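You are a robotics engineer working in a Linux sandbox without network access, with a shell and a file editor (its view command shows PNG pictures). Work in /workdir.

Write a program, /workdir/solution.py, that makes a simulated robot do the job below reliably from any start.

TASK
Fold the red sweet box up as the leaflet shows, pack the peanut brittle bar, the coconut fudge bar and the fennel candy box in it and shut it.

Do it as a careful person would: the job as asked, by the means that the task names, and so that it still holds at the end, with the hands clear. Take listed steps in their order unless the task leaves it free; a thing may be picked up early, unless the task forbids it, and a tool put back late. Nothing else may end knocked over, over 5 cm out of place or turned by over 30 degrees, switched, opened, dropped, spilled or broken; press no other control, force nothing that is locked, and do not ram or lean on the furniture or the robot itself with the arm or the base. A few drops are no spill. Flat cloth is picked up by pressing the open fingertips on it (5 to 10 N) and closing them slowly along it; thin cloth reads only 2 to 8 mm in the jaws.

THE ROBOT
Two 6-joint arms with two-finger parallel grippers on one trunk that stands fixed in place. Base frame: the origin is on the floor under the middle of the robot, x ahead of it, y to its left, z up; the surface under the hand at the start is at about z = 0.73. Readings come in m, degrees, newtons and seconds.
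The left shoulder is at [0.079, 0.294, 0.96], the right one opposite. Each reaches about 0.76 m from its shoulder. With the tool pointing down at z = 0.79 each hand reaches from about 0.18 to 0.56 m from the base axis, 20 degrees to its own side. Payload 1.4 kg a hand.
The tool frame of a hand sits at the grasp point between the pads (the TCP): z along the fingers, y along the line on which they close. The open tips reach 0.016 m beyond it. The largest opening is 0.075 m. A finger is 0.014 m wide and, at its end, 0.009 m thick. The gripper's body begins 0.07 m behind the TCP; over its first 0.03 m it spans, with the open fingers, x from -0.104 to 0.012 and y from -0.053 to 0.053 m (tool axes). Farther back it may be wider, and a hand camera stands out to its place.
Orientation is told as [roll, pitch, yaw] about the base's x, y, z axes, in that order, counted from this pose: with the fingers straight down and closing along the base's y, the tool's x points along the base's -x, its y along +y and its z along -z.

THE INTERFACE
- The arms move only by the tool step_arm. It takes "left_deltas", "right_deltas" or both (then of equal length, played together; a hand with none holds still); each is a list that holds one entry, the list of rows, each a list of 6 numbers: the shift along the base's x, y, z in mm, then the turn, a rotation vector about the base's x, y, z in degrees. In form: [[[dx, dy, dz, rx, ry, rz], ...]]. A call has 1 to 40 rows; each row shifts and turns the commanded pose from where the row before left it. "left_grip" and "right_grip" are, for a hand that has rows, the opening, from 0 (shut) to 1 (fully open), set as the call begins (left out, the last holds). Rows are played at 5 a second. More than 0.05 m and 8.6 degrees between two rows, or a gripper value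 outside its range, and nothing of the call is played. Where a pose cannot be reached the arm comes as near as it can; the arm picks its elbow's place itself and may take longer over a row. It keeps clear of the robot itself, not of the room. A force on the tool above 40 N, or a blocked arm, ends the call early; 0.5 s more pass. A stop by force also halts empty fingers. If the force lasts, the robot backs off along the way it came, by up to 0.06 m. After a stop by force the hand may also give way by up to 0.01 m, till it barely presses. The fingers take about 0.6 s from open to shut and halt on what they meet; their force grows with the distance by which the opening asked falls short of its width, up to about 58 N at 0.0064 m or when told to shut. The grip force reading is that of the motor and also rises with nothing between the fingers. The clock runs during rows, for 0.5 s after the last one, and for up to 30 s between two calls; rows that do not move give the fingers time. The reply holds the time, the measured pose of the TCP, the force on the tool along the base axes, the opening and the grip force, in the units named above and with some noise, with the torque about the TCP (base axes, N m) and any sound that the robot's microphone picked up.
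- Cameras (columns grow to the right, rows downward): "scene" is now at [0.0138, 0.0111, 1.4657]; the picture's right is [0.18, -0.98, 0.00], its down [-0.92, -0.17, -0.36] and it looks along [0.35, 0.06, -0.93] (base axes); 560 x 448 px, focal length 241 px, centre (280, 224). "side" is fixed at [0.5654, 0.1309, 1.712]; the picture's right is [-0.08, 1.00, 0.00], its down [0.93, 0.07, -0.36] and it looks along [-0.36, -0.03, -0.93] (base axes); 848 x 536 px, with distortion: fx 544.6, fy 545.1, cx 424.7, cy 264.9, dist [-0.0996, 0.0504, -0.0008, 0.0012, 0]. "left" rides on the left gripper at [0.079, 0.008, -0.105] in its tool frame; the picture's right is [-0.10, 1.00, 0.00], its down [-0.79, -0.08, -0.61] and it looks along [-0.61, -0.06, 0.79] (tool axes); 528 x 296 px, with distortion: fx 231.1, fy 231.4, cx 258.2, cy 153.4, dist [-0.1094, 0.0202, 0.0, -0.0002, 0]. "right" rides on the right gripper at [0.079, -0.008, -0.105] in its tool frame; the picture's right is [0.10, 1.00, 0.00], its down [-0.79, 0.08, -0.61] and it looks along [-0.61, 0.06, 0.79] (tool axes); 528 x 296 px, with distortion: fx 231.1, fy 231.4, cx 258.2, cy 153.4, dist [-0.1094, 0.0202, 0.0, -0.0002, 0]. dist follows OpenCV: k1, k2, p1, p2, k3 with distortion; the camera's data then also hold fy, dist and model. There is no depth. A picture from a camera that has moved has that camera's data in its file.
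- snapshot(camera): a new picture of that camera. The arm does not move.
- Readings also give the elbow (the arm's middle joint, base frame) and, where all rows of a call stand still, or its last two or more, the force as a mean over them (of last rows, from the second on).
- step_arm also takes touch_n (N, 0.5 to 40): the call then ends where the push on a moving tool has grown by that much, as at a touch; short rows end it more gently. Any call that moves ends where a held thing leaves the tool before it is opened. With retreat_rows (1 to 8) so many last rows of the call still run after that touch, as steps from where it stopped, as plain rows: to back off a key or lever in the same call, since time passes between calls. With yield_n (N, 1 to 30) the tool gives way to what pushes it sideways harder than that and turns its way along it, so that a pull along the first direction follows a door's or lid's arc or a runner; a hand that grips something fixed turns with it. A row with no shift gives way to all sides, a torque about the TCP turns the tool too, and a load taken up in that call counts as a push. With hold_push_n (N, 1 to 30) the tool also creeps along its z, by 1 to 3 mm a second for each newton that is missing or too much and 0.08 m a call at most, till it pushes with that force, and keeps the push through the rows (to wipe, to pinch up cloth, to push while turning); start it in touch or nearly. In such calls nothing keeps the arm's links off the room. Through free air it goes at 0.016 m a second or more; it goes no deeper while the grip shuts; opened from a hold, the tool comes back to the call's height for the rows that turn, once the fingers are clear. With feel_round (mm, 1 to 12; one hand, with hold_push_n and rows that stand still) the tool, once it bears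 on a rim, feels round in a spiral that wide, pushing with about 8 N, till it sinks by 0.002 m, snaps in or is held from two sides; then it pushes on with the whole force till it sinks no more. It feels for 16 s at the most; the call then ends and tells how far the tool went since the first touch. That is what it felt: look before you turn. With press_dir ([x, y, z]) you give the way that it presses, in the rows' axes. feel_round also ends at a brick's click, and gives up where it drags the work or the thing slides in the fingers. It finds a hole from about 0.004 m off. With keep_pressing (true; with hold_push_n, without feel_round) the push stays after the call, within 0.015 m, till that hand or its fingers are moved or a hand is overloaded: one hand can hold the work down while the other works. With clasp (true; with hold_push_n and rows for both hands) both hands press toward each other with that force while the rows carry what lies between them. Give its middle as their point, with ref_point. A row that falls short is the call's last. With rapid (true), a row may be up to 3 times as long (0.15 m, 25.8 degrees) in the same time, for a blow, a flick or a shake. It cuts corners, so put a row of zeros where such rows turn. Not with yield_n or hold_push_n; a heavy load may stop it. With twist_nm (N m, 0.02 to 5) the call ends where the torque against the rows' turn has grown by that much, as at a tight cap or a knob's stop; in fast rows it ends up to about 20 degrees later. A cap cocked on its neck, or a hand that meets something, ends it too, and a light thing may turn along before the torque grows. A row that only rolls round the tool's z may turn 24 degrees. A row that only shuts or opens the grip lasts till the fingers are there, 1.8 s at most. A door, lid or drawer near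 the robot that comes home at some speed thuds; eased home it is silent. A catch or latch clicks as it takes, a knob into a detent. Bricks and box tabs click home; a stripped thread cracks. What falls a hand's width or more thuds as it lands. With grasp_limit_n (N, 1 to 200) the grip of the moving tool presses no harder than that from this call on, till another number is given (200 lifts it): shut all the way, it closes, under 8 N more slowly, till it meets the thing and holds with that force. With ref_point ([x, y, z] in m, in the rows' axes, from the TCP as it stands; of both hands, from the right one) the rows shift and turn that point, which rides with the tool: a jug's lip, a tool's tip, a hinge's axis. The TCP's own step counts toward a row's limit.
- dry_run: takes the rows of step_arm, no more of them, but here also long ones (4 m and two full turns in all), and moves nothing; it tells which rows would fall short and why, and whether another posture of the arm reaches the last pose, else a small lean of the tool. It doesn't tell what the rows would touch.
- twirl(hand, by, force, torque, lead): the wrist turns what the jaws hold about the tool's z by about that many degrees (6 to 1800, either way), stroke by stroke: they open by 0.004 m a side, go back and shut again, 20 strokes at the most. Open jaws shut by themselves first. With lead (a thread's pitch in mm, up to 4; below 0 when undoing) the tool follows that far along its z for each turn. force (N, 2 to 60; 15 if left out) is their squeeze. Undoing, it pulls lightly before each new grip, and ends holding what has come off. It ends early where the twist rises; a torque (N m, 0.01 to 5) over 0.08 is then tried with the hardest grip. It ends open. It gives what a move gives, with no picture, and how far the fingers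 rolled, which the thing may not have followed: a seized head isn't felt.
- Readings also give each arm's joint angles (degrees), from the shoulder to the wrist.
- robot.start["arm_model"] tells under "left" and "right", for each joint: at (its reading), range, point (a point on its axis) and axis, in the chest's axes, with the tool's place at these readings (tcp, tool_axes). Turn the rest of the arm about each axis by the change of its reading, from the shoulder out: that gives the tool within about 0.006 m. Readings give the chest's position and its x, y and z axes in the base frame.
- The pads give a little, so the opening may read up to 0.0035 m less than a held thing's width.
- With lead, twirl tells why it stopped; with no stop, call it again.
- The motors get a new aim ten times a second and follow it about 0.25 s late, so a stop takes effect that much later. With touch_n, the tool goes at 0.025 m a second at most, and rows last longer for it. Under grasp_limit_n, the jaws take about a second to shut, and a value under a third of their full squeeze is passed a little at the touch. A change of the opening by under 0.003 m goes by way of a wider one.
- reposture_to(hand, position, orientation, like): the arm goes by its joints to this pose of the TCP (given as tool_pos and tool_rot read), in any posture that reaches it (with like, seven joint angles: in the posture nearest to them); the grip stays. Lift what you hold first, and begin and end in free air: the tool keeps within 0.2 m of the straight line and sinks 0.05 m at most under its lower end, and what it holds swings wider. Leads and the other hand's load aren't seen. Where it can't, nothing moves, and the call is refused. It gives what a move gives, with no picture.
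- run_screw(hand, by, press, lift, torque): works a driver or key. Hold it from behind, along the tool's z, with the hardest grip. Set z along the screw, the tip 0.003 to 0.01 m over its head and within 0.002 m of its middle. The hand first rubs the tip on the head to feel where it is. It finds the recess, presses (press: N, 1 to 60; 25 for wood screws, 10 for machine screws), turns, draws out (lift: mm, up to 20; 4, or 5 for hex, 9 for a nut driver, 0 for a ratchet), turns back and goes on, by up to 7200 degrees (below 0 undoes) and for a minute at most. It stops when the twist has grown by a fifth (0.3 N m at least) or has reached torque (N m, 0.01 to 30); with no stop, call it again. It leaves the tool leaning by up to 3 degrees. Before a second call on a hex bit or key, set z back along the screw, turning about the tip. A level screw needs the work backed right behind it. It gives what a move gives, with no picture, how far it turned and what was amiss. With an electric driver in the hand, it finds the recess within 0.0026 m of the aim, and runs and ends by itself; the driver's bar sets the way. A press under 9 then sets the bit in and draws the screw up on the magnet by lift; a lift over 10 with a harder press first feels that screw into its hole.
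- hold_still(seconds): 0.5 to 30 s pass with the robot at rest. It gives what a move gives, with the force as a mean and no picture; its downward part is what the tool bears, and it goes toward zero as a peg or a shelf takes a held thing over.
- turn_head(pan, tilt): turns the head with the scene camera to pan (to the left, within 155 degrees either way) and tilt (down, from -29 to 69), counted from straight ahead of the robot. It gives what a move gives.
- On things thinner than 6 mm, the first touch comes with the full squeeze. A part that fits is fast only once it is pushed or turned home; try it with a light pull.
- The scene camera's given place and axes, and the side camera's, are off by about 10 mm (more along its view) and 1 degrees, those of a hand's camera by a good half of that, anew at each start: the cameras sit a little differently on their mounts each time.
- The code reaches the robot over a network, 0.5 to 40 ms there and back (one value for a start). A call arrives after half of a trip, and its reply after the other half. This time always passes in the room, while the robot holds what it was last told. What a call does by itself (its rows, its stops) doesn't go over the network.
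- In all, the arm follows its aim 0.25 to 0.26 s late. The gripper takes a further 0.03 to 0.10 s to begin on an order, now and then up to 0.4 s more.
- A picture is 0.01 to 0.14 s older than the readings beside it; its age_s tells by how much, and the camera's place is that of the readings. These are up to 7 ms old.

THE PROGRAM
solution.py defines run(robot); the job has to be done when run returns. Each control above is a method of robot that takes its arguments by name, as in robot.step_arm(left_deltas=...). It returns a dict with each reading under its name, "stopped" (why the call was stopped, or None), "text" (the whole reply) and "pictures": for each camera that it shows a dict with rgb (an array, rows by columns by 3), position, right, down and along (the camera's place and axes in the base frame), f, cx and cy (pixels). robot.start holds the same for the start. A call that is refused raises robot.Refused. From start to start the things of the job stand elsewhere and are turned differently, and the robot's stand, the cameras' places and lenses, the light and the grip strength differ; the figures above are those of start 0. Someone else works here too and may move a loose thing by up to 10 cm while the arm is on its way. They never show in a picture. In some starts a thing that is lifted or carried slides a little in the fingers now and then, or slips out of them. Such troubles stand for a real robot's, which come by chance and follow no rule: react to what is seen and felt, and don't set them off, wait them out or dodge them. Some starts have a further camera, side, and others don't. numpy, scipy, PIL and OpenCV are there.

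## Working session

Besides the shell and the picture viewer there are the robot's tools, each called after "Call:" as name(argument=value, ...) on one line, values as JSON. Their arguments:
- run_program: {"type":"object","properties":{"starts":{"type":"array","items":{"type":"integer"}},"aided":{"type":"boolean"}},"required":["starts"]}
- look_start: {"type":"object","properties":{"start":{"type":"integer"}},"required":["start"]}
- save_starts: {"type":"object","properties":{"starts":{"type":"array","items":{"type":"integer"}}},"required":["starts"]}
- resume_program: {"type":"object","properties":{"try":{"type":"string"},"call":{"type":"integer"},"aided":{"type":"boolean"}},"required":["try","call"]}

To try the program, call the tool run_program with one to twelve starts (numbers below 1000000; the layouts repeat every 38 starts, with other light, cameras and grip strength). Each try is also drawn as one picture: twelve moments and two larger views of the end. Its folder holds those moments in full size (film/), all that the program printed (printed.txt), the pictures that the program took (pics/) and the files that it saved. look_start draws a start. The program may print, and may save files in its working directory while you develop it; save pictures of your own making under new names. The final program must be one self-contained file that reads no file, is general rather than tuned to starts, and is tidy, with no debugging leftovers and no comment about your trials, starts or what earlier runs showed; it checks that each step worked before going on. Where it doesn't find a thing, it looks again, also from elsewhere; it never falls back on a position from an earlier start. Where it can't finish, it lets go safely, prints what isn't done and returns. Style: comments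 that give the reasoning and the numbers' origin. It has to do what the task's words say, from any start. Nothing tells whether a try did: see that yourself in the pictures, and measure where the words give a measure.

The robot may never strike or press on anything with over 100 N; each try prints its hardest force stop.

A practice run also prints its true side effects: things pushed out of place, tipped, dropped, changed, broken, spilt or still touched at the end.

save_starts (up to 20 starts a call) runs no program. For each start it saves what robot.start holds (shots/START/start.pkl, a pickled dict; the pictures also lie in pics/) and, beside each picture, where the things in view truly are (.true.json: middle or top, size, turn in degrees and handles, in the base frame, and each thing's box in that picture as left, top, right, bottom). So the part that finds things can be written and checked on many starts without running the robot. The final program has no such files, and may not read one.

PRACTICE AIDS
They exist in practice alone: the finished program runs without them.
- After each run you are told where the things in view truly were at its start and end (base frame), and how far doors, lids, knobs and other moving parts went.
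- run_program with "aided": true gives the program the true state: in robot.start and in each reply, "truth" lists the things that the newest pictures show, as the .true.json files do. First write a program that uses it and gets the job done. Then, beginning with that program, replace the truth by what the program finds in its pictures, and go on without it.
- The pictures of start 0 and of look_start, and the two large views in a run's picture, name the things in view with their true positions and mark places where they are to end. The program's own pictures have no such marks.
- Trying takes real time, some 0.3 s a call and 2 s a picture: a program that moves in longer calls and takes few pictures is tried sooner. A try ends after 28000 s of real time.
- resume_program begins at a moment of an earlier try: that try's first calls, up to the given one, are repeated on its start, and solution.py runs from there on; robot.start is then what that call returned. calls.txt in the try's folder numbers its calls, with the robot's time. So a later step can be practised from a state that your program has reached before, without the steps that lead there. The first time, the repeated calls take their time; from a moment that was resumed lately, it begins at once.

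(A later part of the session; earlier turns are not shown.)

```bash
cd /workdir; cat src/70* src/75*
```

```text
# ---------------------------------------------------------------------------------------------------- moving the box

def pinch(name, angles, spot, turn, point=TIP):
    """The pose that pinches a panel; the spot and the tool's axes are given as on the flat blank."""
    return panel(name, angles) @ at((*spot, CARD / 2), turn, point)


def bend(hand, pose_at, start, end, force, point=TIP):
    """Follow pose_at from one set of angles to another."""
    count = 1 + int(np.abs(np.subtract(end, start)).max() / 5)
    hand.move(*[pose_at(*np.atleast_1d(angles)) for angles in ramp(start, end, count)], force=force, point=point,
              turn=6, step=12)


def shut_jaws(hand):
    hand.move(grip=0, wait=3)
    if not .8 < hand.width < 6:
        raise Trouble('the jaws missed the card')


def front_grip(front=90, base=0):
    """The grip that holds and carries the box: on its front wall, leaning away from the other hand."""
    return pinch('front', {'base': base, 'front': front}, (50, -103), rx(90) @ tilted(45, 0, 90))


def over(pose):
    return moved(backed(pose, 45), 10 * Z)


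HOLDING = [front_grip(), over(front_grip())]


def holding_ease(hand, boxes):
    return np.min([hand.ease(hand.world(pose, boxes)) for pose in HOLDING], 0)


PLACES = vector(*np.mgrid[270:560:15, -280:281:20, -204:25:6]).reshape(-1, 3)
AMPLE = 12                  # degrees of ease beyond which one place for the box is as good as another


def rate(job, places, needs, angles=None):
    """How well each place of the box (x, y, yaw) suits the poses that the hands need, as their least ease."""
    boxes, extent = lying(*places.T), corners(angles or job.angles)
    ease = np.minimum(FLOOR.read(job.room.table, put(boxes, OUTLINES[0])).min(-1), 2 * AMPLE) / 2
    ease = np.minimum(ease, job.room.clearance(put(boxes, extent)).min(-1) / 3)
    halfway = lying(*way_to(job, places, 2)[0].T)
    ease = np.minimum(ease, job.room.clearance(put(halfway, extent[::2])).min(-1))
    for hand, poses in needs.items():
        for pose in poses:
            left = ease > -8
            world = hand.world(pose, boxes[left])
            ease[left] = np.minimum(ease[left], hand.ease(world))
            if put(pose, TIP)[2] < 5:                       # these fingertips have to stand on the table
                ease[left] = np.minimum(ease[left], FLOOR.read(job.room.table, put(world, TIP)) / 3)
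    if len(needs) == 1 and job.angles['front'] > 60:        # some hand has to be able to fetch the box from there
        left = ease > -8
        ease[left] = np.minimum(ease[left], np.max([holding_ease(hand, boxes[left]) for hand in job.hands.values()], 0))
    if len(needs) == 2:
        left = ease > -8
        one, other = ([hand.links(hand.inverse(hand.world(pose, boxes[left])))[:, ::2] for pose in poses]
                      for hand, poses in needs.items())
        gap = np.min([norm(a[:, :, None] - b[:, None]).min((1, 2)) for a in one for b in other], 0)
        ease[left] = np.minimum(ease[left], (gap - 160) / 2)
    return ease


def effort(job, places):
    return norm(places[..., :2] - job.box[:2, 3]) / 100 + np.abs(wrap(places[..., 2] - place_of(job.box)[2])) / 30


def best_place(job, choices, angles=None):
    """Among places and choices of needs, the pair that suits best. The box is not moved for a small gain."""
    places = np.vstack([place_of(job.box), PLACES])
    eases = np.array([rate(job, places, needs, angles) for needs in choices])
    scores = eases + 4 * np.minimum(eases - 5, 0) - effort(job, places)
    scores[:, 0] += AMPLE * (eases[:, 0] > 6)
    for name, pose in job.sweets.items():                   # nor does it go for little where a sweet has to make way
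        if name not in job.packed:
            points = put(inv(lying(*places.T)) @ pose, solid(name)[4:])
            scores -= 2 * (1 + job.moves.count(name)) * (card_distance(points, angles or job.angles).min(-1) < 25)
    choice, i = np.unravel_index(scores.argmax(), scores.shape)
    return places[i], choices[choice]


def way_to(job, place, count=12):
    change = place - place_of(job.box)
    change[..., 2] = wrap(change[..., 2])
    return place_of(job.box) + np.multiply.outer(ramp(0, 1, count), change)


def carry(hand, place, force):
    """Slide the box over the table by the panel in the jaws."""
    job, grip = hand.job, inv(hand.job.box) @ hand.aim
    hand.go(lying(*way_to(job, place, 2 + int(4 * effort(job, place))).T) @ grip, force=force, step=18, turn=5)
    # Friction leaves the soft arm a little short; it must not go on pulling.
    job.move_box(lying(*place_of(hand.pose() @ inv(grip))))
    job.fresh = False
    hand.go(job.box @ grip)


def hold(hand):
    job = hand.job
    if hand.holding:
        return
    job.let_go()
    job.look()
    hand.clear_way()
    start = job.angles['front'], job.angles['base']
    pose = front_grip(*start)
    hand.approach(over(pose), 34)
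    job.fresh, hand.holding = False, True
    hand.move(backed(pose, 30), pose, step=12)
    shut_jaws(hand)
    bend(hand, front_grip, start, (90, 0), 2)
    job.angles |= {'front': 90, 'base': 0}


def bring(job, place):
    """Carry the box to a place by its front wall, changing hands where one cannot go on."""
    for _ in range(3):
        if effort(job, place) < .2:
            return
        way = np.vstack([place_of(job.box), way_to(job, place)])
        eases = {hand: holding_ease(hand, lying(*way.T)) for hand in job.hands.values()}
        least = min(np.max([*eases.values()], 0).min() - .5, 2)
        counts = {hand: np.cumprod(ease > max(least, -3)).sum() for hand, ease in eases.items()}
        hand = max(counts, key=lambda hand: (counts[hand], hand.holding, eases[hand].min()))
        if counts[hand] < 2:
            raise Trouble('neither hand can carry the box')
        hold(hand)
        carry(hand, way[counts[hand] - 1], 2)


def arrange(job, poses, sides=(RIGHT, LEFT), held=False):
    """Put the box where one hand can take these poses, with the other holding it if need be. Returns that hand."""
    hands = [job.hands[side] for side in sides]
    place, needs = best_place(job, [{hand: poses} | ({hand.other: HOLDING} if held else {}) for hand in hands])
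    hand = next(iter(needs))
    make_way(job, lying(*way_to(job, place).T), needs)
    bring(job, place)
    if held:
        hold(hand.other)
        hand.other.move(force=8)
    else:
        job.let_go()
    job.look()
    hand.clear_way()
    return hand


# ---- The flat blank offers nothing to grip, so a fingertip on the table shoves its edge.

GYRATION = 150              # friction resists the blank's turning as if it all acted this far from its middle


def list_shoves():
    """For pushes square to the blank's straight edges: the fingertip's spot, its direction, and the blank's motions."""
    outside = np.min(OUTSIDE, 0)
    points, normals = (values[EDGE_IS_CUT][::3] for values in (EDGE_POINTS * (1, 1, 0), EDGE_NORMALS))
    tangents = np.cross(normals, Z)
    good = np.all([SHEET.read(outside, points + 17 * normals) > 14]
                  + [np.abs(SHEET.read(outside, points + along * tangents)) < 2 for along in (-12, 12)], 0)
    for point, normal in zip(points[good], normals[good]):
        for direction in put(rz([-12, 0, 12]), -normal):
            turning = np.cross(point - MIDDLE, direction)[2] / GYRATION ** 2 + 1e-6
            pivot = twist(Z, MIDDLE + np.cross(Z, direction) / turning)
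            lever = norm(put(pivot, point))
            for length in (20, 45, 75, 110, 150):           # of the fingertip's way
                yield point + 8 * normal, direction, screw(pivot, np.linspace(0, length, 8) * np.sign(turning) / lever / DEG)


def shove_poses(hand, places, directions):
    """Poses for a fingertip at the places, and their ease. Tilted into its push, a fingertip rides over the card."""
    away = (places - hand.pivots[0]) * (1, 1, 0)
    tilt = np.clip((norm(away).max(-1) - 420) / 4.5, 0, np.where(dot(unit(away[:, 0]), directions) < .2, 30, 6))
    poses = np.array([hand.upright(places + Z * 5 * sin(tilt)[:, None, None], tilt[:, None], yaw) for yaw in (0, 70, -70)])
    ease = np.minimum(hand.ease(poses[:, :, ::4]), FLOOR.read(hand.job.room.table, places[:, ::4]) / 3).min(-1)
    best = np.minimum(ease, 8).argmax(0), np.arange(len(places))
    return poses[best], ease[best]


def shove(job, goals):
    """One push toward the nearest of the goal places, chosen by looking two pushes ahead."""
    def coordinates(boxes):
        return np.concatenate([put(boxes, MIDDLE)[..., :2], GYRATION * boxes[..., :2, 0]], -1)

    tree = cKDTree(coordinates(lying(*goals.T)))
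    spots, directions, motions = map(np.array, zip(*list_shoves()))
    boxes = job.box @ motions
    ways = dot(boxes[..., :3, :3], spots[:, None, None]) + boxes[..., :3, 3]
    directions = directions @ job.box[:3, :3].T
    ways = np.concatenate([ways[:, :1] - 9 * directions[:, None], ways], 1)
    plans = {hand: shove_poses(hand, ways, directions) for hand in job.hands.values()}
    ease = np.max([ease for _, ease in plans.values()], 0)
    room = job.room.clearance(put(boxes[:, ::7], corners({}))).min(-1)
    table = FLOOR.read(job.room.table, put(boxes[:, ::7], MIDDLE))
    allowed = np.flatnonzero((ease > 4) & (room[:, 1] >= np.minimum(room[:, 0], 30))
                             & (table[:, 1] >= np.minimum(table[:, 0], 70)))
    if not len(allowed):
        raise Trouble('the blank cannot be shoved')
    left = tree.query(coordinates(boxes[allowed, -1]))[0]
    costs = {}
    for i, distance in sorted(zip(allowed, left), key=lambda option: option[1])[:120]:
        next_spots = put(boxes[i, -1], spots)
        near = np.min([norm(next_spots - hand.pivots[0] * (1, 1, 0)) for hand in plans], 0) < 460
        near &= (next_spots[:, 0] > 250) & (FLOOR.read(job.room.table, next_spots) > 20)
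        then = tree.query(coordinates(boxes[i, -1] @ motions[near, -1]))[0].min(initial=np.inf)
        costs[i] = min(distance, then + 15) + .3 * distance + .03 * norm(ways[i, -1] - ways[i, 0])
    i = min(costs, key=costs.get)
    hand = max(plans, key=lambda hand: plans[hand][1][i])
    poses = plans[hand][0][i]
    if make_way(job, boxes[i], {}, ways[i]):
        return
    hand.clear_way()
    hand.travel(moved(poses[0], 30 * Z), 0)
    job.fresh = False
    hand.go(moved(poses[0], 2 * Z), step=10)
    hand.go(poses[0], force=1)              # pressed any harder, the fingertip sticks to the table
    hand.go(poses[1:], step=12)
    job.move_box(boxes[i, -1])
    hand.go(moved(poses[-1], 35 * Z - 5 * directions[i]), force=0, step=12)


def lay_out(job, poses):
    """The hand that can take these poses at the flat blank; if neither can, None, after a shove toward a better place."""
    choices = [{hand: poses} for hand in job.hands.values()]
    places = np.vstack([place_of(job.box), PLACES])
    scores = np.array([rate(job, places, needs) for needs in choices])
    if scores[:, 0].max() < min(scores.max() - 4, 5):
        return shove(job, places[scores.max(0) > min(scores.max() - 1.5, 10)])
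    needs = choices[scores[:, 0].argmax()]
    if not make_way(job, job.box[None], needs):
        hand = next(iter(needs))
        hand.clear_way()
        return hand
# ---------------------------------------------------------------------------------------------------- the sweets

def list_grasps():
    """Grasps across a sweet's width in its own frame, and what each costs: upright and square is best."""
    lean, roll, yaw, flip = (values.ravel() for values in np.meshgrid(np.arange(-50, 51, 5), [0, -7, 7, -14, 14],
                                                                      [0, -12, 12, -24, 24], [90, -90]))
    poses = at((0, 0, 0), rz(yaw) @ rx(roll) @ ry(lean) @ rz(flip) @ DOWN)
    lift = 2.5 - put(poses, np.vstack(hand_parts(45)))[..., 2].min(-1)
    return moved(poses, np.outer(lift, Z))[lift < 13], (np.abs(lean) + 3 * np.abs(roll) + 2 * np.abs(yaw))[lift < 13]


GRASPS, GRASP_COSTS = list_grasps()
UPRIGHT = GRASPS[GRASP_COSTS == 0]


def opening(name):
    return SWEETS[name][0][1] + 22


def choose_grasp(job, name, hands, goal=None):
    """The cheapest grasp that a hand reaches, if given also with the sweet at the goal: (cost, hand, grasp), or None."""
    options, pose = [], job.sweets[name]
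    fingers = put(pose @ GRASPS, np.vstack(hand_parts(opening(name))[:2])[::3])
    gaps = [sweet_distance(other, place, fingers).min(-1) for other, place in job.sweets.items()
            if other != name and place[2, 3] > pose[2, 3] - 8]
    gaps.append(job.card_distance(put(pose @ GRASPS, np.vstack(hand_parts(opening(name)))[::4])).min(-1) + 3 * (pose[2, 3] > 0))
    costs = GRASP_COSTS + 8 * np.maximum(4 - np.min(gaps, 0), 0)
    for hand in hands:
        ease = np.min([hand.ease(moved(end @ GRASPS, up * Z)) for end in (pose, pose if goal is None else goal)
                       for up in (0, 50)], 0)
        cost = np.where(ease > 2, costs + 3 * np.maximum(AMPLE - ease, 0), np.inf)
        options.append((cost.min(), hand, GRASPS[cost.argmin()]))
    best = min(options, key=lambda option: option[0])
    return best if np.isfinite(best[0]) else None


def held(hand, name):
    return 10 < hand.width < opening(name) - 6


def transfer(hand, name, grasp, goal, height):
    """Pick a sweet up and lay it down at the goal, coming from that height."""
    job = hand.job
    hand.clear_way()
    hand.travel(moved(job.sweets[name] @ grasp, 70 * Z), OPEN)
    # Loose things get moved about, so the last look comes just before the hand goes down.
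    found = find_sweet(name, [hand.snap()], job.tints)
    if found and norm(found[0][1][:3, 3] - job.sweets[name][:3, 3]) > 12:
        raise Trouble(f'the {name} has moved')
    pose = job.sweets[name] @ grasp
    hand.go(moved(pose, 25 * Z), grip=opening(name))
    hand.go(pose, step=10)
    hand.go(grip=0, squeeze=18, wait=6)
    hand.go(moved(pose, 45 * Z), step=15)
    if not held(hand, name):
        raise Trouble(f'the jaws missed the {name}')
    hand.load = put(inv(grasp), solid(name))
    try:
        hand.travel(moved(goal @ grasp, height * Z))
        if held(hand, name):
            hand.go(moved(goal @ grasp, 15 * Z), step=20)
            hand.go(goal @ grasp, step=8)
    except Trouble:
        if held(hand, name):                # it is laid back, not dropped
            hand.travel(moved(pose, 45 * Z))
            hand.go(pose, step=10)
        raise
    if not held(hand, name):
        raise Trouble(f'the {name} slipped out')
    job.sweets[name], hand.load = goal, np.zeros((0, 3))
    hand.go(grip=opening(name) - 4, wait=3)
    hand.go(moved(hand.aim, (height + 20) * Z), step=20)


def set_aside(job, name):
    """Lay a sweet where it is easy to pick up again, away from where the box and the hands have been or will be."""
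    job.let_go()
    job.spot(name)
    choice = choose_grasp(job, name, job.hands.values())
    if choice is None:
        raise Trouble(f'the {name} is out of reach')
    _, hand, grasp = choice
    goals = lying(*np.mgrid[140:540:20, -560:561:20, 0:360:30].reshape(3, -1))
    outlines = put(goals, block(*footprint(name)[::2], 30))
    ease = np.minimum(hand.ease(goals @ grasp), np.max([hand.ease(goals @ upright) for upright in UPRIGHT], 0))
    gaps = [FLOOR.read(np.minimum(job.room.table, job.room.free), outlines) + 15, job.card_distance(outlines)]
    gaps += [sweet_distance(other, pose, outlines) for other, pose in job.sweets.items() if other != name]
    gap = np.min(gaps, (0, 2))
    # The box is worked on in front of either shoulder, and its panels reach about 300 mm from its middle.
    busy = [job.box[:3, 3], vector(400, 110 * hand.side, 0), vector(400, -110 * hand.side, 0)]
    scores = (np.minimum(FLOOR.read(FLOOR.distance(job.swept), outlines).min(-1), 70) + np.minimum(gap, 60) / 2
              + np.minimum(cKDTree(busy).query(goals[:, :3, 3])[0], 360) / 4 + 3 * np.minimum(ease, AMPLE)
              - norm(goals[:, :3, 3] - job.sweets[name][:3, 3]) / 50)
    allowed = np.flatnonzero((gap > 30) & (ease > 5))
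    if not len(allowed):
        raise Trouble(f'there is no room for the {name}')
    goal = goals[allowed[scores[allowed].argmax()]]
    if norm(difference(goal, job.sweets[name])) > 25:
        transfer(hand, name, grasp, goal, 50)
    job.fresh = False


def make_way(job, boxes, needs, spots=np.zeros((0, 3))):
    """Set aside the sweets that the box would meet on its way, or the hands at its end. Tells whether there were any."""
    poses = frames(job.angles)[EDGE_PANELS]
    card = put(boxes, dot(poses[:, :3, :3], EDGE_POINTS[:, None]) + poses[:, :3, 3]).reshape(-1, 3)
    hands = [hand.points(hand.world(np.array(poses), boxes[-1]), OPEN).reshape(-1, 3) for hand, poses in needs.items()]
    points = np.vstack([card, spots, *hands])
    job.swept |= FLOOR.fill(cv2.convexHull(points[points[:, 2] < 40, :2].astype(np.float32))[:, 0])
    # A sweet that has been moved twice is left where it is: it comes to no harm by being pushed along.
    in_the_way = [name for name, pose in job.sweets.items() if name not in job.packed and job.moves.count(name) < 2
                  and sweet_distance(name, pose, points).min() < 20]
    for name in in_the_way:
        job.moves.append(name)
        set_aside(job, name)
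    return bool(in_the_way)


def stowed(job, name):
    """Whether a sweet lies in the box, clear of the strips along the walls where the wings and the flap come down."""
    return (np.abs(put(inv(job.box) @ job.sweets[name], footprint(name))[:, :2] - (0, 6)) < (76, 53)).all()


def pack(job, name):
    """Stack a sweet in the middle of the box."""
    goal = shift(vector(0, -4, job.stack_height() + 1))
    upright = [moved(goal @ UPRIGHT[0], up * Z) for up in (0, 90)]
    side = LEFT if job.sweets[name][1, 3] > -100 else RIGHT
    hand = arrange(job, upright, [side])
    job.spot(name)
    if not stowed(job, name):
        choices = [(choose_grasp(job, name, [hand], job.box @ goal @ rz(turn)), turn) for turn in (0, 180)]
        # Leaning by more than 20 degrees, the hand would not fit between the walls.
        choices = [(*choice, turn) for choice, turn in choices if choice and choice[2][2, 2] < -cos(21)]
        if not choices:
            return set_aside(job, name)
        _, _, grasp, turn = min(choices, key=lambda choice: choice[0])
        job.fresh = False
        transfer(hand, name, grasp, job.box @ goal @ rz(turn), 85)
        job.spot(name)
    if stowed(job, name):
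        job.packed.append(name)
```

```bash
cd /workdir; sed -n 1,260p src/80*
```

```text
# ---------------------------------------------------------------------------------------------------- folding

# A crease springs back to about 0.6 x (the greatest angle that it has had - 11), a little less after a short hold.
# So whatever has to stand upright by itself is folded to 150 or more and held there.

FINE_FINGER = finger_points(2, 56)
CORNER = np.array([6, 0, 16.])      # the edge of the fingertips that is lowest when the hand leans toward its camera


def touch(name, angles, spot, turn, width=0):
    """The pose with these axes in which a fingertip over a spot of a panel just touches its outside.

    With open jaws, it is the finger at +y that touches.
    """
    pose = panel(name, angles)
    point = fingertip(width)
    fingers = FINE_FINGER + Y * width / 2 if width else np.vstack([FINE_FINGER, FINE_FINGER * (1, -1, 1)])
    flat = (fingers - point) @ turn[:3, :3].T @ pose[:3, :3] + (*spot, 0)
    over = SHEET.read(OUTSIDE[NAMES.index(name)], flat) <= 0
    return at(put(pose, np.array([*spot, -flat[over, 2].max()])), turn, point)


def fingertip(width):
    return TIP + Y * (width / 2 + 4.5) if width else TIP


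def keyed(keys, value):
    """Interpolate in a table whose first column rises."""
    first, *others = np.transpose(keys)
    return [np.interp(value, first, column) for column in others]


class Straddle:
    """Lifts a panel that lies flat. One finger stands against its edge, the other presses on its crease; they squeeze
    the panel between them and tilt it up about the crease. It then stays high enough for a finger to get under it."""

    def __init__(self, edge, out, turn, tilt):
        self.edge, self.out, self.turn, self.tilt = np.array([*edge, 0.]), out, turn, tilt
        self.sign = np.sign(turn[:3, 1] @ out)              # which finger is the outer one
        self.outer = np.array([5, self.sign * OPEN / 2, 16])

    def leaning(self, angle):
        return screw(twist(np.cross(self.out, Z)), angle) @ self.turn

    def inner(self, width):
        return np.array([5, -self.sign * (width / 2 + 9), 16])

    def poses(self):
        first = at(self.edge + 4 * self.out, self.leaning(-6), self.outer)
        return [first, moved(first, 30 * Z), at(self.edge - 68 * self.out, self.leaning(self.tilt), self.inner(55))]

    def play(self, hand):
        first, out = self.poses()[0], self.out
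        hand.approach(moved(first, 30 * Z), OPEN)
        hand.job.fresh = False
        hand.move(moved(first, np.outer([8, 2], Z)), step=6)
        hand.move(first, force=.5, point=self.outer)
        hand.move(moved(first, -5 * out), force=-.5 * (Z + out), point=self.outer, step=3)
        hand.move(at(self.edge - out, self.leaning(-2.5), self.outer), force=14, point=(5, -10 * self.sign, 16))
        hand.move(grip=0, squeeze=9, wait=5)
        if hand.width < 55:                                 # the outer finger slid over the edge
            hand.move(backed(hand.there(), 8), force=0, grip=OPEN, step=8)
            hand.move(backed(hand.there(), 40), step=20)
            return
        inner = self.inner(hand.width)
        foot = put(hand.here(), inner) * (1, 1, 0) + CARD * Z
        hand.move(at(foot, self.leaning(-2.5), inner), force=18, point=inner, grip=0, squeeze=17)
        tilts = np.r_[0, np.linspace(4, self.tilt, 8)]
        hand.move(at(foot + np.outer(tilts, out) / 10, self.leaning(tilts), inner))
        if hand.width > 48:
            hand.job.wait(2)
        foot += 8 * out
        hand.move(at(foot + 6 * Z, self.leaning(self.tilt), inner), force=0, grip=OPEN, step=8)
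        hand.move(at(foot + np.outer([8, 8, 50], Z), self.leaning([self.tilt - 15, 10, 0]), inner))


def scoop_poses(grip, angle, length, reach):
    """The way into the pinch grip(angle, reach) of a panel at this angle, the lower finger passing under its edge."""
    aim = max(angle, 45)
    pose = grip(aim, reach + 4)
    below = -pose[:3, 1] * np.sign(pose[2, 1])
    first = moved(pose, below * max(length * sin(aim - angle) - 18, 0))
    return [backed(first, 34), first, pose, grip(aim, reach)]


def scoop(hand, poses):
    hand.approach(poses[0], 50)
    hand.job.fresh = False
    hand.move(poses[1], step=12)
    hand.move(*poses[2:], grip=18, step=4)
    shut_jaws(hand)


def release(hand, width, distance):
    hand.move(grip=width, wait=2)
    hand.move(backed(hand.there(), distance))


# ---- leaflet step 2: the front and back walls

def front_pinch(angle, reach=44):
    return pinch('front', {'front': angle}, (-35, -59 - reach), rx(90) @ tilted(15, 0, 90))


def back_pinch(angle, reach=39):
    """The back wall is taken by its ear. Past 140 the ears' lower edges jam on the side panels unless they bend back."""
    angles = {'back': angle, 'back ear': np.interp(angle, (100, 145), (0, -23))}
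    return pinch('back ear', angles, (127, 59 + reach), rx(-90) @ tilted(22, 0, -90))


def overfolding_place(hand, wall, grip):
    """Where the hand can fold a wall right over; None if sweets had to be set aside for it first."""
    job, needs = hand.job, {hand: [grip(angle) for angle in (90, 120, 156)]}
    place, _ = best_place(job, [needs], job.angles | {wall: 90})
    return None if make_way(job, lying(*way_to(job, place).T), needs) else place


def overfold(hand, grip, start, place, end, force, point):
    """Fold a long wall over and bring it back upright. The table bears the push, so the box needs no holding."""
    bend(hand, grip, start, 90, 5)
    reach = put(hand.here(), TIP)[2] - CARD / 2             # how deep the jaws really hold
    if hand.other.holding:
        hand.other.retreat()                                # the lid is about to swing over that hand
        hand.other.park()
    hand.move(force=3)
    carry(hand, place, 3)
    bend(hand, partial(grip, reach=reach), 90, 120, 5)
    bend(hand, partial(grip, reach=reach), 120, end, force, point)
    hand.job.wait(12)
    bend(hand, partial(grip, reach=reach), end, 88, 0)
    release(hand, 24, 50)


def fold_front(job):
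    angle = job.angles['front']
    lift = Straddle((job.rng.uniform(18, 26), -59 - 65 * cos(angle)), -Y, rz(5) @ tilted(15, 0, 90), 48)
    poses = scoop_poses(front_pinch, max(angle, 18), 67, 44) + [front_pinch(90)]
    hand = lay_out(job, poses + (lift.poses() if angle < 18 else [])) if angle < 60 else arrange(job, poses)
    if hand and angle < 18:
        lift.play(hand)
        hand.expect({'front': 24})
    elif hand and (place := overfolding_place(hand, 'front', front_pinch)) is not None:
        scoop(hand, scoop_poses(front_pinch, job.angles['front'], 67, 44))
        job.expect({'front': 88, 'front ear': -20, 'left front ear': -20}, {'front': 65, 'front ear': 0, 'left front ear': 0})
        overfold(hand, front_pinch, max(angle, 45), place, 155, 7, TIP)


def fold_back(job):
    def lift(angle):
        """The back wall's only free edge is that of its ear, in the notch beside the lid's wing."""
        return Straddle((117, 59 + 61 * cos(angle)), Y, rz(-10.7) @ tilted(10, 0, 90), 48)

    angle = job.angles['back']
    if angle < 17:
        hand = arrange(job, lift(angle).poses(), held=True)
        lift(job.angles['back']).play(hand)
        return hand.expect({'back': 20 if angle > 8 else 13, 'back ear': 7})
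    hand = arrange(job, scoop_poses(back_pinch, angle, 57, 39) + [back_pinch(90)], held=angle < 60)
    angle, place = job.angles['back'], overfolding_place(hand, 'back', back_pinch)
    if angle > 15 and place is not None:
        scoop(hand, scoop_poses(back_pinch, angle, 57, 39))
        job.expect({'back': 88, 'back ear': -9, 'left back ear': -9}, {'back': 65})
        overfold(hand, back_pinch, max(angle, 45), place, 156, 9, 45 * Z)       # the push acts at the ear's crease


# ---- step 3: the ears

# The hand's lean, pitch and yaw at each angle of the ear: it keeps clear of the other panels.
EAR_KEYS = {'back': [(-15, 50, 0, 15), (10, 50, 0, 15), (35, 50, 20, 15), (60, 50, 30, 15), (85, 40, 38, 15),
                     (110, 24, 38, 15), (130, 20, 38, 12), (175, 20, 38, 4)],
            'front': [(-15, 30, 0, -55), (10, 30, 0, -55), (60, 12, 3, -55), (110, 20, 10, -55), (175, 20, 0, -55)]}


def fold_ear(job, side, wall):
    """A fingertip sweeps the ear round. It pushes low and far out, or the wall would lean instead."""
    name, end = wall + ' ear', 1 if wall == 'back' else -1

    def pose_at(angle):
        return touch(name, {wall: job.angles[wall], name: angle}, (137, 75 * end), tilted(*keyed(EAR_KEYS[wall], angle)))

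    poses = [moved(pose_at(-25), (45, 0, 35)), moved(pose_at(70), (60, 0, 30))]
    hand = arrange(job, poses + [pose_at(angle) for angle in (-25, 10, 35, 60, 85, 110, 152)], [side], held=True)
    start = min(hand.angles[name] - 15, 60)
    hand.approach(moved(pose_at(start), (45, 0, 35)), 0)
    hand.expect({name: 92})
    hand.move(pose_at(start), step=15)
    for angle in ramp(start, 152, 5):
        poses = [pose_at(part) for part in ramp(angle - (152 - start) / 5, angle, 3)]
        hand.move(*poses, force=-1.6 * vector(sin(angle), end * cos(angle), 0))
    job.wait(4)
    hand.move(*[pose_at(angle) for angle in ramp(152, 110, 4)], force=0)
    hand.move(pose_at(85), moved(pose_at(70), [(0, 0, 0), (20, 0, 5), (60, 0, 30)]))


def straighten_back(job, side):
    """Folding the ears pushes the back wall out, which lifts its ears into the way of the side walls. Pull it up by the lid."""
    def pose_at(back, lid):
        return pinch('lid', {'back': back, 'lid': lid}, (68, 205), rx(-90) @ tilted(62, 0, 90))

    start = job.angles['back'], job.angles['lid']
    hand = arrange(job, [backed(pose_at(*start), 95), pose_at(*start), pose_at(95, 5)], [side], held=True)
    start = job.angles['back'], job.angles['lid']
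    hand.approach(backed(pose_at(*start), 95), 40)
    hand.expect({'back': 87, 'lid': 0})
    hand.move(pose_at(*start), step=15)
    shut_jaws(hand)
    bend(hand, pose_at, start, (95, 5), -2 * Y)
    job.wait(3)
    bend(hand, pose_at, (95, 5), (88, 0), 0)
    release(hand, 40, 95)


# ---- steps 4 and 5: the double side walls

def side_angles(outer, top, inner):
    return {'outer': outer, 'top': top, 'inner': inner}


ROLLED, SPRUNG = side_angles(90, 81, 99), side_angles(52, 45, 68)       # a side wall locked, and one that sprang open again


def side_pinch(total, reach=40, outer=0):
    rest = (total - outer) / 2
    return pinch('inner', side_angles(outer, rest, rest), (165.1 + reach, 0), tilted(90, 30))


def top_pinch(outer, top, depth=160):
    """So deep a pinch that the jaws hold the narrow top strip, and its outer crease bends."""
    return pinch('top', side_angles(outer, top, 0), (depth, -8), tilted(90, 22), CORNER)


def crease_side(job, side):
    """Raise the outer wall, and fold the top crease: it is stiffer than the inner one and would stay flat in the roll."""
    def lift(total):
        return Straddle((165 + 63.4 * cos(total), job.rng.uniform(-20, -10)), X, rz(-5) @ tilted(0, 25), 44)

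    def measure():
        return [job.angles[on_side(name, side)] for name in ('outer', 'top', 'inner')]

    poses = scoop_poses(side_pinch, 15, 66, 40) + [side_pinch(104, outer=92), top_pinch(50, 0), top_pinch(10, 95)]
    hand = arrange(job, poses + lift(0).poses(), [side], held=True)
    outer, total = measure()[0], sum(measure())
    if total < 13:
        lift(total).play(hand)
        return hand.expect({'outer': outer, 'inner': 22})
    scoop(hand, scoop_poses(lambda angle, reach: side_pinch(angle, reach, outer), total, 66, 40))
    hand.expect(side_angles(49, 47, 6), side_angles(45, 2, 10))

    def pose_at(outer, total):
        return side_pinch(total, outer=outer)

    bend(hand, pose_at, (outer, max(total, 45)), (92, 104), -X)
    job.wait(3)
    bend(hand, pose_at, (92, 104), (50, 70), 0)
    hand.move(grip=30, wait=2)
    hand.move(top_pinch(47, 14, 200), top_pinch(47, 10, 175), top_pinch(47, 8), step=10)
    hand.move(top_pinch(47, 3), grip=10)
    shut_jaws(hand)
    last = 47, 3
    for angles, push, seconds in (((35, 35), 4, 0), ((10, 95), 6, 6), ((60, 45), 0, 0), ((91, 15), -2, 6), ((55, 50), 0, 0)):
```

```bash
cd /workdir; sed -n 261,480p src/80*; cat src/90*; cat dev.py
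```

```text
        bend(hand, top_pinch, last, angles, push * vector(sin(angles[0]), 0, -cos(angles[0])))
        last = angles
        if seconds:
            job.wait(seconds)
    hand.move(grip=34, wait=2)
    hand.move(moved(backed(hand.there(), 80), [(-8, 0, 0), (70, 0, 10)]))


def cage(outer, top, inner):
    """The pose and opening with one fingertip on the outer wall and one on the inner wall, over the top."""
    angles = side_angles(outer, top, inner)
    low = put(panel('outer', angles), vector(122.3, -8, 0))
    highs = put(panel('inner', angles), vector(165.1 + np.arange(15, 40), -8, 0))
    high = highs[np.abs(norm(highs - low) - 72).argmin()]
    width = min(norm(high - low), 72)
    lean = min(atan2(high[2] - low[2], low[0] - high[0]), 70)
    return at(high, tilted(lean, 25), CORNER + Y * width / 2), width


def astride(height, width=9):
    """The jaws upright astride the double wall, the outer pad on its outside."""
    return at((94.8, -8, height), tilted(0, 25), CORNER - Y * width / 2)


def roll_side(job, side):
    """The jaws roll the inner wall over the ears, squeeze the two walls together and press the tabs into their slots."""
    poses = [cage(50, 43, 13)[0], cage(90, 43, 13)[0], cage(91, 77, 62)[0], astride(22)]
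    hand = arrange(job, poses + [backed(poses[0], 57)], [side], held=True)
    outer, top, inner = (hand.angles[name] for name in ('outer', 'top', 'inner'))
    start = backed(cage(outer, top + 3, inner + 2)[0], 12)
    hand.approach(backed(start, 45), 72)
    hand.expect(ROLLED, SPRUNG)
    hand.move(start, step=15)
    for part, push in zip(np.split(ramp(outer, 90, 8), 2), (3, 6)):
        poses, widths = zip(*[cage(angle, top + 3, inner + 2) for angle in part])
        hand.move(*poses, force=-push * X, point=CORNER - Y * 36, step=8, turn=4)
    for total, angle, push in ((170, 62, 6), (190, 70, 5), (210, 74, 4), (230, 77, 3)):
        if total > 90 + top + inner or total == 230:
            pose, width = cage(91, angle, total - 91 - angle)
            hand.move(pose, grip=width, force=vector(-push, 0, -2), point=CORNER - Y * width / 2, step=6, turn=4)
    press_tabs(hand)


def press_tabs(hand):
    # The tabs drag on the floor for the last degrees, which takes the full squeeze, low down.
    job = hand.job
    hand.move(astride(22, 34), grip=34, force=vector(-2, 0, -4), step=4, wait=2)
    hand.move(astride(22, 22), grip=22, force=-2 * X, wait=2)
    hand.move(astride(22), grip=0, force=0, wait=5)
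    if hand.width < 12:
        # A hard squeeze holds the inner wall up by friction; under a light one it can be pushed down.
        hand.move(grip=0, squeeze=14, wait=4)
        for height, push in ((22, 12), (21, 18), (19, 22)):
            if not tabs_clicked(job):
                hand.move(astride(height), force=push, step=2, wait=2)
    hand.move(force=0)
    hand.move(grip=30, wait=3)
    hand.move(backed(hand.there(), 75), step=15)


def press_side(job, side):
    """For a side wall that stands rolled up, but is only wedged."""
    hand = arrange(job, [backed(astride(22, 34), 75), astride(22)], [side], held=True)
    hand.approach(backed(astride(22, 34), 75), 34)
    hand.expect(ROLLED, SPRUNG)
    hand.move(backed(astride(22, 34), 15), step=12)
    press_tabs(hand)


def tabs_clicked(job):
    return job.clicks >= 2 * len(job.locked) + 2


def rolled_up(job, side):
    angles = job.hands[side].angles
    return angles['outer'] > 82 and angles['outer'] + angles['top'] + angles['inner'] > 255


def fold_side(job, side):
    angles = job.hands[side].angles
    if rolled_up(job, side):
        step = press_side
    elif angles['outer'] < 30 or angles['top'] + angles['inner'] < 35:
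        step = crease_side
    elif angles['back'] < 84.5 and job.done[-2:] != [straighten_back] * 2 and (angles['back'] < 81 or job.done[-1:] != [straighten_back]):
        step = straighten_back
    else:
        step = roll_side
    step(job, side)
    job.done.append(step)


def side_locked(job, side):
    """A side wall is locked when both its tabs have clicked, or when it stays rolled up though pressed twice more."""
    if side not in job.locked and rolled_up(job, side) and (tabs_clicked(job) or job.done[-2:] == [press_side] * 2):
        job.locked.append(side)
        job.clicks, job.done = 2 * len(job.locked), []
        job.angles |= {on_side(name, side): angle for name, angle in (ROLLED | {'front ear': 90, 'back ear': 90}).items()}
    return side in job.locked


# ---- steps 6 and 7: wings, flap and lid

def fold_wing(job, side):
    """One finger sweeps the wing round from behind; the jaws then squeeze it flat on the lid."""
    def turn():
        return rx(job.angles['back'] - 90) @ tilted(62, 0, 90)

    def pose_at(angle):
        # At first the push bends the lid forward with the wing.
        angles = {'back': job.angles['back'] + 4 * max(cos(angle), 0), 'lid': 8 * cos(max(angle, 0)), 'wing': angle}
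        return touch('wing', angles, (128, 181), turn(), 55)

    def squeezing():
        return at(put(panel('lid', {'back': job.angles['back']}), vector(42, 181, 5)), turn())

    poses = [moved(backed(pose_at(-30), 40), 30 * X), pose_at(-30), pose_at(50), pose_at(135), squeezing()]
    hand = arrange(job, poses, [side], held=True)
    start = min(hand.angles['wing'] - 30, 20)
    hand.approach(moved(backed(pose_at(start), 40), 30 * X), 55)
    hand.expect({'wing': 100})
    hand.move(pose_at(start), step=15)
    push = 4
    for end in (20, 50, 90, 135):
        direction = -vector(sin(end), cos(end), 0)
        hand.move(*map(pose_at, ramp(start, end, 4)), force=push * direction, point=fingertip(55), step=12)
        start, push = end, hand.insist(fingertip(55), direction)
    hand.move(squeezing(), force=0, grip=0, wait=4)
    job.wait(4)
    hand.move(grip=60, wait=2)
    hand.move(moved(hand.there(), (75, -10, 0)), step=15)
    hand.move(backed(hand.there(), 40))


def fold_flap(job):
    def pose_at(lid, flap):
        return pinch('flap', {'back': job.angles['back'], 'lid': lid, 'flap': flap}, (0, 271.5), rx(-90) @ tilted(35, 0, 90))

    hand = arrange(job, [moved(backed(pose_at(0, 0), 40), 25 * Z), pose_at(0, 0), pose_at(-6, 88)] + shutting_poses())
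    start = job.angles['lid'], job.angles['flap']
    hand.approach(moved(backed(pose_at(*start), 40), 25 * Z), 40)
    hand.expect({'flap': 47, 'lid': 0})
    hand.move(backed(pose_at(*start), 30), pose_at(*start), step=15)
    shut_jaws(hand)
    hand.move(force=6)
    bend(hand, pose_at, start, (-6, 88), 6)
    job.wait(3)
    bend(hand, pose_at, (-6, 88), (0, 48), 0)
    release(hand, 34, 55)


def on_flap(back, lid, flap, reach):
    return put(panel('flap', {'back': back, 'lid': lid, 'flap': flap}), vector(0, 238.5 + reach, 0))


def roof(lid, reach, pitch):
    """The pose and opening with the fingertips on the roof that the lid makes with the flap, folded to 114."""
    front, across, top = on_flap(90, lid, 114, reach), vector(0, cos(pitch), sin(pitch)), panel('lid', {'back': 90, 'lid': lid})
    width = (top[:3, 3] - front) @ top[:3, 2] / (across @ top[:3, 2])
    return at(front + across * width / 2, rx(pitch) @ tilted(35, 0, 90), CORNER), width


def shutting_poses():
    first = at(on_flap(90, 0, 47, 33), tilted(35, 0, 90), CORNER + 27 * Y)
    return [moved(first, 50 * Z), first, roof(36, 42, 0)[0], roof(66, 39, 14)[0], pressing_pose(10)]


def pressing_pose(y):
    return at((0, y, 68), tilted(35, 0, 90), CORNER - Y * OPEN / 2)


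def tuck_lid(job):
    """One finger bends the flap under the lid, and the two keep it so while they lower the lid. So the flap's tip
    comes down inside the front wall; then the rear finger presses the lid home."""
    hand = arrange(job, shutting_poses())
    back, lid, flap = (job.angles[name] for name in ('back', 'lid', 'flap'))

    def pose_at(more, flap, width, reach=33):
        return at(on_flap(back, lid + more, flap, reach), tilted(35, 0, 90), CORNER + Y * width / 2)

    hand.approach(moved(pose_at(0, flap, 54), (0, -1, 53)), 54)
    hand.expect({'lid': 90, 'flap': 88})
    hand.move(moved(pose_at(0, flap, 54), (0, 4, 8)), step=15)
    hand.move(pose_at(2, max(flap, 65), 54), pose_at(6, 92, 54), force=5, point=CORNER + 27 * Y, step=10)
    hand.move(pose_at(8, 97, 40, 38), grip=40, wait=1)
    pose, width = roof(lid + 12, 42, 0)
    hand.move(pose, force=vector(0, 2.5, -6), point=CORNER, step=6, wait=3)
    for angle, reach, pitch in ((25, 42, 0), (36, 42, 0), (46, 42, 5), (56, 41, 10), (66, 39, 14)):
        if angle > lid + 16:
            pose, width = roof(angle, reach, pitch)
            hand.move(pose, grip=width, force=vector(0, 1.5, -6), point=CORNER, step=8)
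    for _ in range(5):
        short = put(hand.here(), CORNER + Y * width / 2)[2] - 72       # lower, the flap is well inside the front wall
        if short < 2:
            break
        hand.move(moved(hand.there(), -min(short + 2, 8) * Z), step=4)
    rear, open_rear = CORNER - Y * hand.width / 2, CORNER - Y * OPEN / 2
    spot = put(hand.here(), rear)
    hand.move(at(spot, rx(4) @ tilted(35, 0, 90), rear), force=4, point=open_rear, step=4)
    hand.move(at(spot, tilted(35, 0, 90), open_rear), grip=OPEN, step=4)
    press_home(hand, spot[1] - 6)


def press_home(hand, y):
    hand.move(pressing_pose(y), force=7, point=CORNER - Y * OPEN / 2, step=5)
    hand.insist(CORNER - Y * OPEN / 2, -Z, 12)
    hand.job.wait(8)
    hand.move(force=0)
    hand.move(moved(hand.there(), (0, -5, 70)), step=15)


def shut_lid(job):
    if job.angles['lid'] < 62:
        return tuck_lid(job)
    hand = arrange(job, [pressing_pose(-10), moved(pressing_pose(-10), 60 * Z)])
    hand.approach(moved(pressing_pose(-10), 60 * Z), OPEN)
    hand.expect({'lid': 90, 'flap': 88})
    press_home(hand, -10)
# ---------------------------------------------------------------------------------------------------- the job

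def stages(job):
    """The job in the leaflet's order: what to reach, how to tell that it is reached, the step, and how often to try it."""
    def past(name, angle, side=RIGHT):
        return lambda: job.angles[on_side(name, side)] > angle

    yield 'raise the front wall', past('front', 80), partial(fold_front, job), 24
    yield 'raise the back wall', past('back', 84), partial(fold_back, job), 10
    for side, wall in ((RIGHT, 'back'), (RIGHT, 'front'), (LEFT, 'back'), (LEFT, 'front')):
        yield f'fold in the {wall} ears', past(wall + ' ear', 75, side), partial(fold_ear, job, side, wall), 5
    for side in (LEFT, RIGHT):
        yield 'lock the side walls', partial(side_locked, job, side), partial(fold_side, job, side), 16
    for name in SWEETS:
        yield f'pack the {name}', partial(job.packed.__contains__, name), partial(pack, job, name), 8
    for side in (RIGHT, LEFT):
        yield "fold in the lid's wings", past('wing', 88, side), partial(fold_wing, job, side), 5
    yield 'fold the tuck flap', past('flap', 35), partial(fold_flap, job), 5
    yield 'shut the lid', past('lid', 86), partial(shut_lid, job), 6


def persist(job, reached, step, tries):
    """Look, and take the step again, until its aim is reached. Tells whether it was."""
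    for attempt in range(tries + 1):
        try:
            if job.tints:
                job.look()
            if reached():
                return True
            if attempt < tries:
                step()
        except Trouble as trouble:
            print('trouble:', trouble)
            job.recover()
    return False


def run(robot):
    job = Job(robot)
    todo = [('find the blank and the sweets', lambda: job.fresh, job.survey, 3), *stages(job)]
    while todo and persist(job, *todo[0][1:]):
        todo.pop(0)
    job.recover()
    print('Not done: ' + ', '.join(dict.fromkeys(stage[0] for stage in todo)) if todo else 'The box is packed and shut.')
"""Development hooks: logging, truth, pickled state."""
import sys,os,pickle,time,traceback,json,glob
sys.path.insert(0,'/workdir')
import built as B
from built import *
np.set_printoptions(precision=1,suppress=True,linewidth=220)
TRUTH={'front':'front wall','back':'back wall','lid':'lid','flap':'tuck flap'}
for n,w in (('','right'),('left ','left')): TRUTH.update({n+'front ear':w+' front ear',n+'back ear':w+' back ear',n+'outer':w+' outer wall',n+'top':w+' wall top',n+'inner':w+' inner wall',n+'wing':w+' lid wing'})
class D: n=0; truth={}; clock=0; log=None; shown={}; verbose=True
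def log(*a):
    if D.log is None: D.log=open('log.txt','a')
    print(D.n,f'{D.clock:.0f}s',*a,file=D.log,flush=True)
def take(r):
    for t in r.get('truth') or []: D.truth[t['name'].replace('red sweet box ','')]=dict(t,n=D.n)
    D.clock=r.get('clock',D.clock)
def true_box(T=None):
    T=T or D.truth; t=T['red sweet box']; y=t['yaw']; L,R=T.get('left outer wall'),T.get('right outer wall')
    if L and R and L.get('n')==R.get('n')==t.get('n'):
        d=np.array(R['centre'])-L['centre']; y2=atan2(d[1],d[0])
        if abs(wrap(y2-y))<.7: y=y2
    return lying(t['centre'][0]*1000,t['centre'][1]*1000,y)@shift(-Y*59*(1-cos(t['tilt'])))
def true_angles(T=None): T=T or D.truth; return {k:T[n]['now'] for k,n in TRUTH.items() if n in T}|{'base':T['red sweet box']['tilt']}
def true_sweet(n,T=None): t=(T or D.truth)[n]; return lying(t['centre'][0]*1000,t['centre'][1]*1000,t['yaw'])
def state(job):
    return dict(job={k:v for k,v in job.__dict__.items() if k not in ('robot','hands')},hands={s:{k:v for k,v in h.__dict__.items() if k!='job'} for s,h in job.hands.items()},n=D.n,truth=dict(D.truth))
def save(job,tag=''):
    os.makedirs('st',exist_ok=True); pickle.dump(state(job),open(f'st/{D.n:04d}{tag}.pkl','wb'))
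def load(path,robot=None):
    S=pickle.load(open(path,'rb')); job=Job.__new__(Job); job.__dict__.update(S['job']); job.robot=robot; job.hands={}
    for s,d in S['hands'].items(): h=Hand.__new__(Hand); h.__dict__.update(d); h.job=job; job.hands[s]=h
    D.n=S['n']; D.truth=S['truth']
    if robot:
        take(robot.start)
        for h in job.hands.values(): h.read(robot.start)
    return job
def _slim(self):
    d={k:v for k,v in self.__dict__.items() if k not in ('redness','card','rgb','patches')}; d['png']=cv2.imencode('.png',self.rgb)[1]; return d
def _fat(self,d):
    self.__dict__.update(d); self.rgb=cv2.imdecode(d['png'],1); del self.png; self.develop()
View.__getstate__=_slim; View.__setstate__=_fat
def hook(cls,name):
    def deco(f):
        old=getattr(cls,name); setattr(cls,name,lambda *a,**k:f(old,*a,**k)); return f
    return deco
@hook(Job,'call')
def _(old,job,control,**k):
    r=old(job,control,**k); D.n+=1; take(r)
    if control=='dry_run':
        if 'fall short' in r['text']: log('DRY',r['text'][:150])
        return r
    odd={k:v for k,v in r.items() if not any(k.endswith(e) for e in ('stopped','text','clock','_pos','_rot','_force','mean force','_torque','_width','angles','_elbow','z of','chest position','chest axes','tilt','truth','pictures','so far','taken'))}
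    if odd or r.get('stopped'): log('NOTE',r.get('stopped') or '',odd)
    return r
@hook(Hand,'snap')
def _(old,hand):
    v=old(hand); v.n=D.n; v.truth=dict(D.truth); os.makedirs('views',exist_ok=True); pickle.dump(v,open(f'views/{D.n:04d}.pkl','wb')); return v
def changes():
    now={k:round(v) for k,v in true_angles().items()}; ch={k:v for k,v in now.items() if abs(v-D.shown.get(k,0))>1}; D.shown={**D.shown,**ch}
    return ' '.join(f"{k.replace('left ','L').replace(' ','')}={v}" for k,v in ch.items())
@hook(Hand,'go')
def _(old,hand,*a,**k):
    f=sys._getframe(2)
    while f.f_code.co_name in ('move','go','_','<lambda>','approach'): f=f.f_back
    r=old(hand,*a,**k)
    if D.verbose:
        job=hand.job; s=f'{f.f_code.co_name}:{f.f_lineno} {hand.name[0]}'; pt=hand.point if hand.force.any() else TIP; e=put(hand.pose(),pt)-put(hand.aim,pt)
        if job.box is not None:
            M=(job.box@hand.mirror)[:3,:3].T; s+=f' {np.rint(put(hand.here(),put(hand.flip,pt))).astype(int)} err{np.rint(M@e).astype(int)}{np.rint(difference(hand.here(),hand.there())[3:]).astype(int)} F{M@hand.force}'
        s+=f' w{hand.width:.1f} {changes()}'
        if D.G is not None: d=place_of(inv(job.box)@D.G@true_box()); s+=f" | box{d} t{D.truth['red sweet box']['tilt']}"
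        log(s)
    return r
def main(f):
    def run(robot):
        take(robot.start); t0=time.time()
        try: f(robot)
        except Exception as e:
            log(traceback.format_exc()); print('EXC',D.n,repr(e),traceback.format_exc().split('\n')[-4].strip())
        print('calls',D.n,'clock',round(D.clock),'real',round(time.time()-t0),'cpu',round(time.process_time()))
    return run
# ---- aided tracking: log the tracker's error, fall back on the truth when it is wrong
D.G=None; D.aid=False; D.troubles=0; D.most=6; D.until=1e9
class Enough(Exception): pass
def errors(box,angles,G,T=None):
    tb=G@true_box(T); ta=true_angles(T); d=place_of(inv(tb)@box); e={k:angles[k]-v for k,v in ta.items()}
    for n in ('','left '):
        if n+'inner' in e and n+'top' in e: e[n+'inner']+=e[n+'top']; e[n+'top']/=4
    return d,e,tb,ta
@hook(Job,'survey')
def _(old,job):
    old(job)
    if 'red sweet box' in D.truth:
        D.G=job.G=job.box@inv(true_box()); log('SURVEY',place_of(D.G),[(n[:6],place_of(inv(D.G@true_sweet(n))@p)) for n,p in job.sweets.items() if n in D.truth])
    save(job,'survey')
@hook(Job,'track')
def _(old,job,views):
    os.makedirs('looks',exist_ok=True); t=time.process_time()
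    pickle.dump(dict(box=job.box,angles=job.angles,outcomes=job.outcomes,locked=list(job.locked),packed={n:job.sweets[n] for n in job.packed},views=[v.n for v in views],truth=dict(D.truth),G=D.G,
        hold={s:(h.holding,h.pose()) for s,h in job.hands.items()}),open(f'looks/{D.n:04d}.pkl','wb'))
    fit=old(job,views); s='LOOK '+(f"{len(views)}v {fit.matched} {fit.share:.2f} {fit.stray:.3f} {'' if fit.sound else 'UNSOUND '}cpu{time.process_time()-t:.1f} ")
    if D.G is None:
        log(s,*( [place_of(fit.box)+(0,0,90),' '.join(f"{k.replace('left ','L').replace(' ','')}={v:.0f}" for k,v in fit.angles.items() if abs(v)>3)] if fit else [])); return fit
    T={k:t for k,t in D.truth.items() if t['n']>=views[0].n-1 or k=='red sweet box'}
    d,e,tb,ta=errors(fit.box if fit else job.box,fit.angles if fit else job.angles,D.G,T); bad={k:round(v) for k,v in e.items() if abs(v)>3.5}
    wrong=fit.sound and (max([abs(v) for v in e.values()]+[0])>8 or norm(d[:2])>6 or abs(d[2])>2.5)
    log(s,place_of(tb)+(0,0,90),'err',d,bad,'WRONG' if wrong else '')
    if wrong and D.aid:
        fit.box=tb; fit.angles={**job.angles,**ta}
    return fit
@hook(Job,'recover')
def _(old,job):
    if sys.exc_info()[0]:
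        log('TROUBLE',repr(sys.exc_info()[1]),[f'{f.name}:{f.lineno}' for f in traceback.extract_tb(sys.exc_info()[2]) if f.name not in ('_','<lambda>')][1:]); D.troubles+=1
        if D.troubles>D.most: raise Enough('troubles')
    old(job)
def traced(name,after):
    f=getattr(B,name)
    def g(*a,**k): r=f(*a,**k); after(r,*a); return r
    setattr(B,name,g)
traced('best_place',lambda r,job,*a:log('PLACE',r[0]+(0,0,90),[h.name for h in r[1]],rate(job,r[0][None],r[1],*a[1:])))
def _persist(job,reached,step,tries,old=B.persist):
    name=getattr(step,'func',step).__name__.replace('<lambda>','survey')+str(getattr(step,'args',(0,))[1:]).replace(',)',')').replace(' ','').replace("'",''); log('STAGE',name); n=[0]
    def counted():
        n[0]+=1; log('TRY',name,n[0]); D.job=job
        if D.clock>D.until: raise Enough('clock')
        if n[0]>D.tries.get(name.split('(')[0],3): raise Enough('tries '+name)
        if job.tints: save(job)
        step()
    ok=old(job,reached,counted,tries); D.report.append(f"{name.replace('fold_','')[:14]}:{n[0]}{'' if ok else '!'}"); return ok
D.tries={'fold_front':11,'fold_side':9,'fold_back':6}
B.persist=_persist; D.report=[]
B.print=lambda *a:log('PRINT',*a)
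def whole(robot):
    try: B.run(robot)
    finally: print(' '.join(D.report),'troubles',D.troubles)
```

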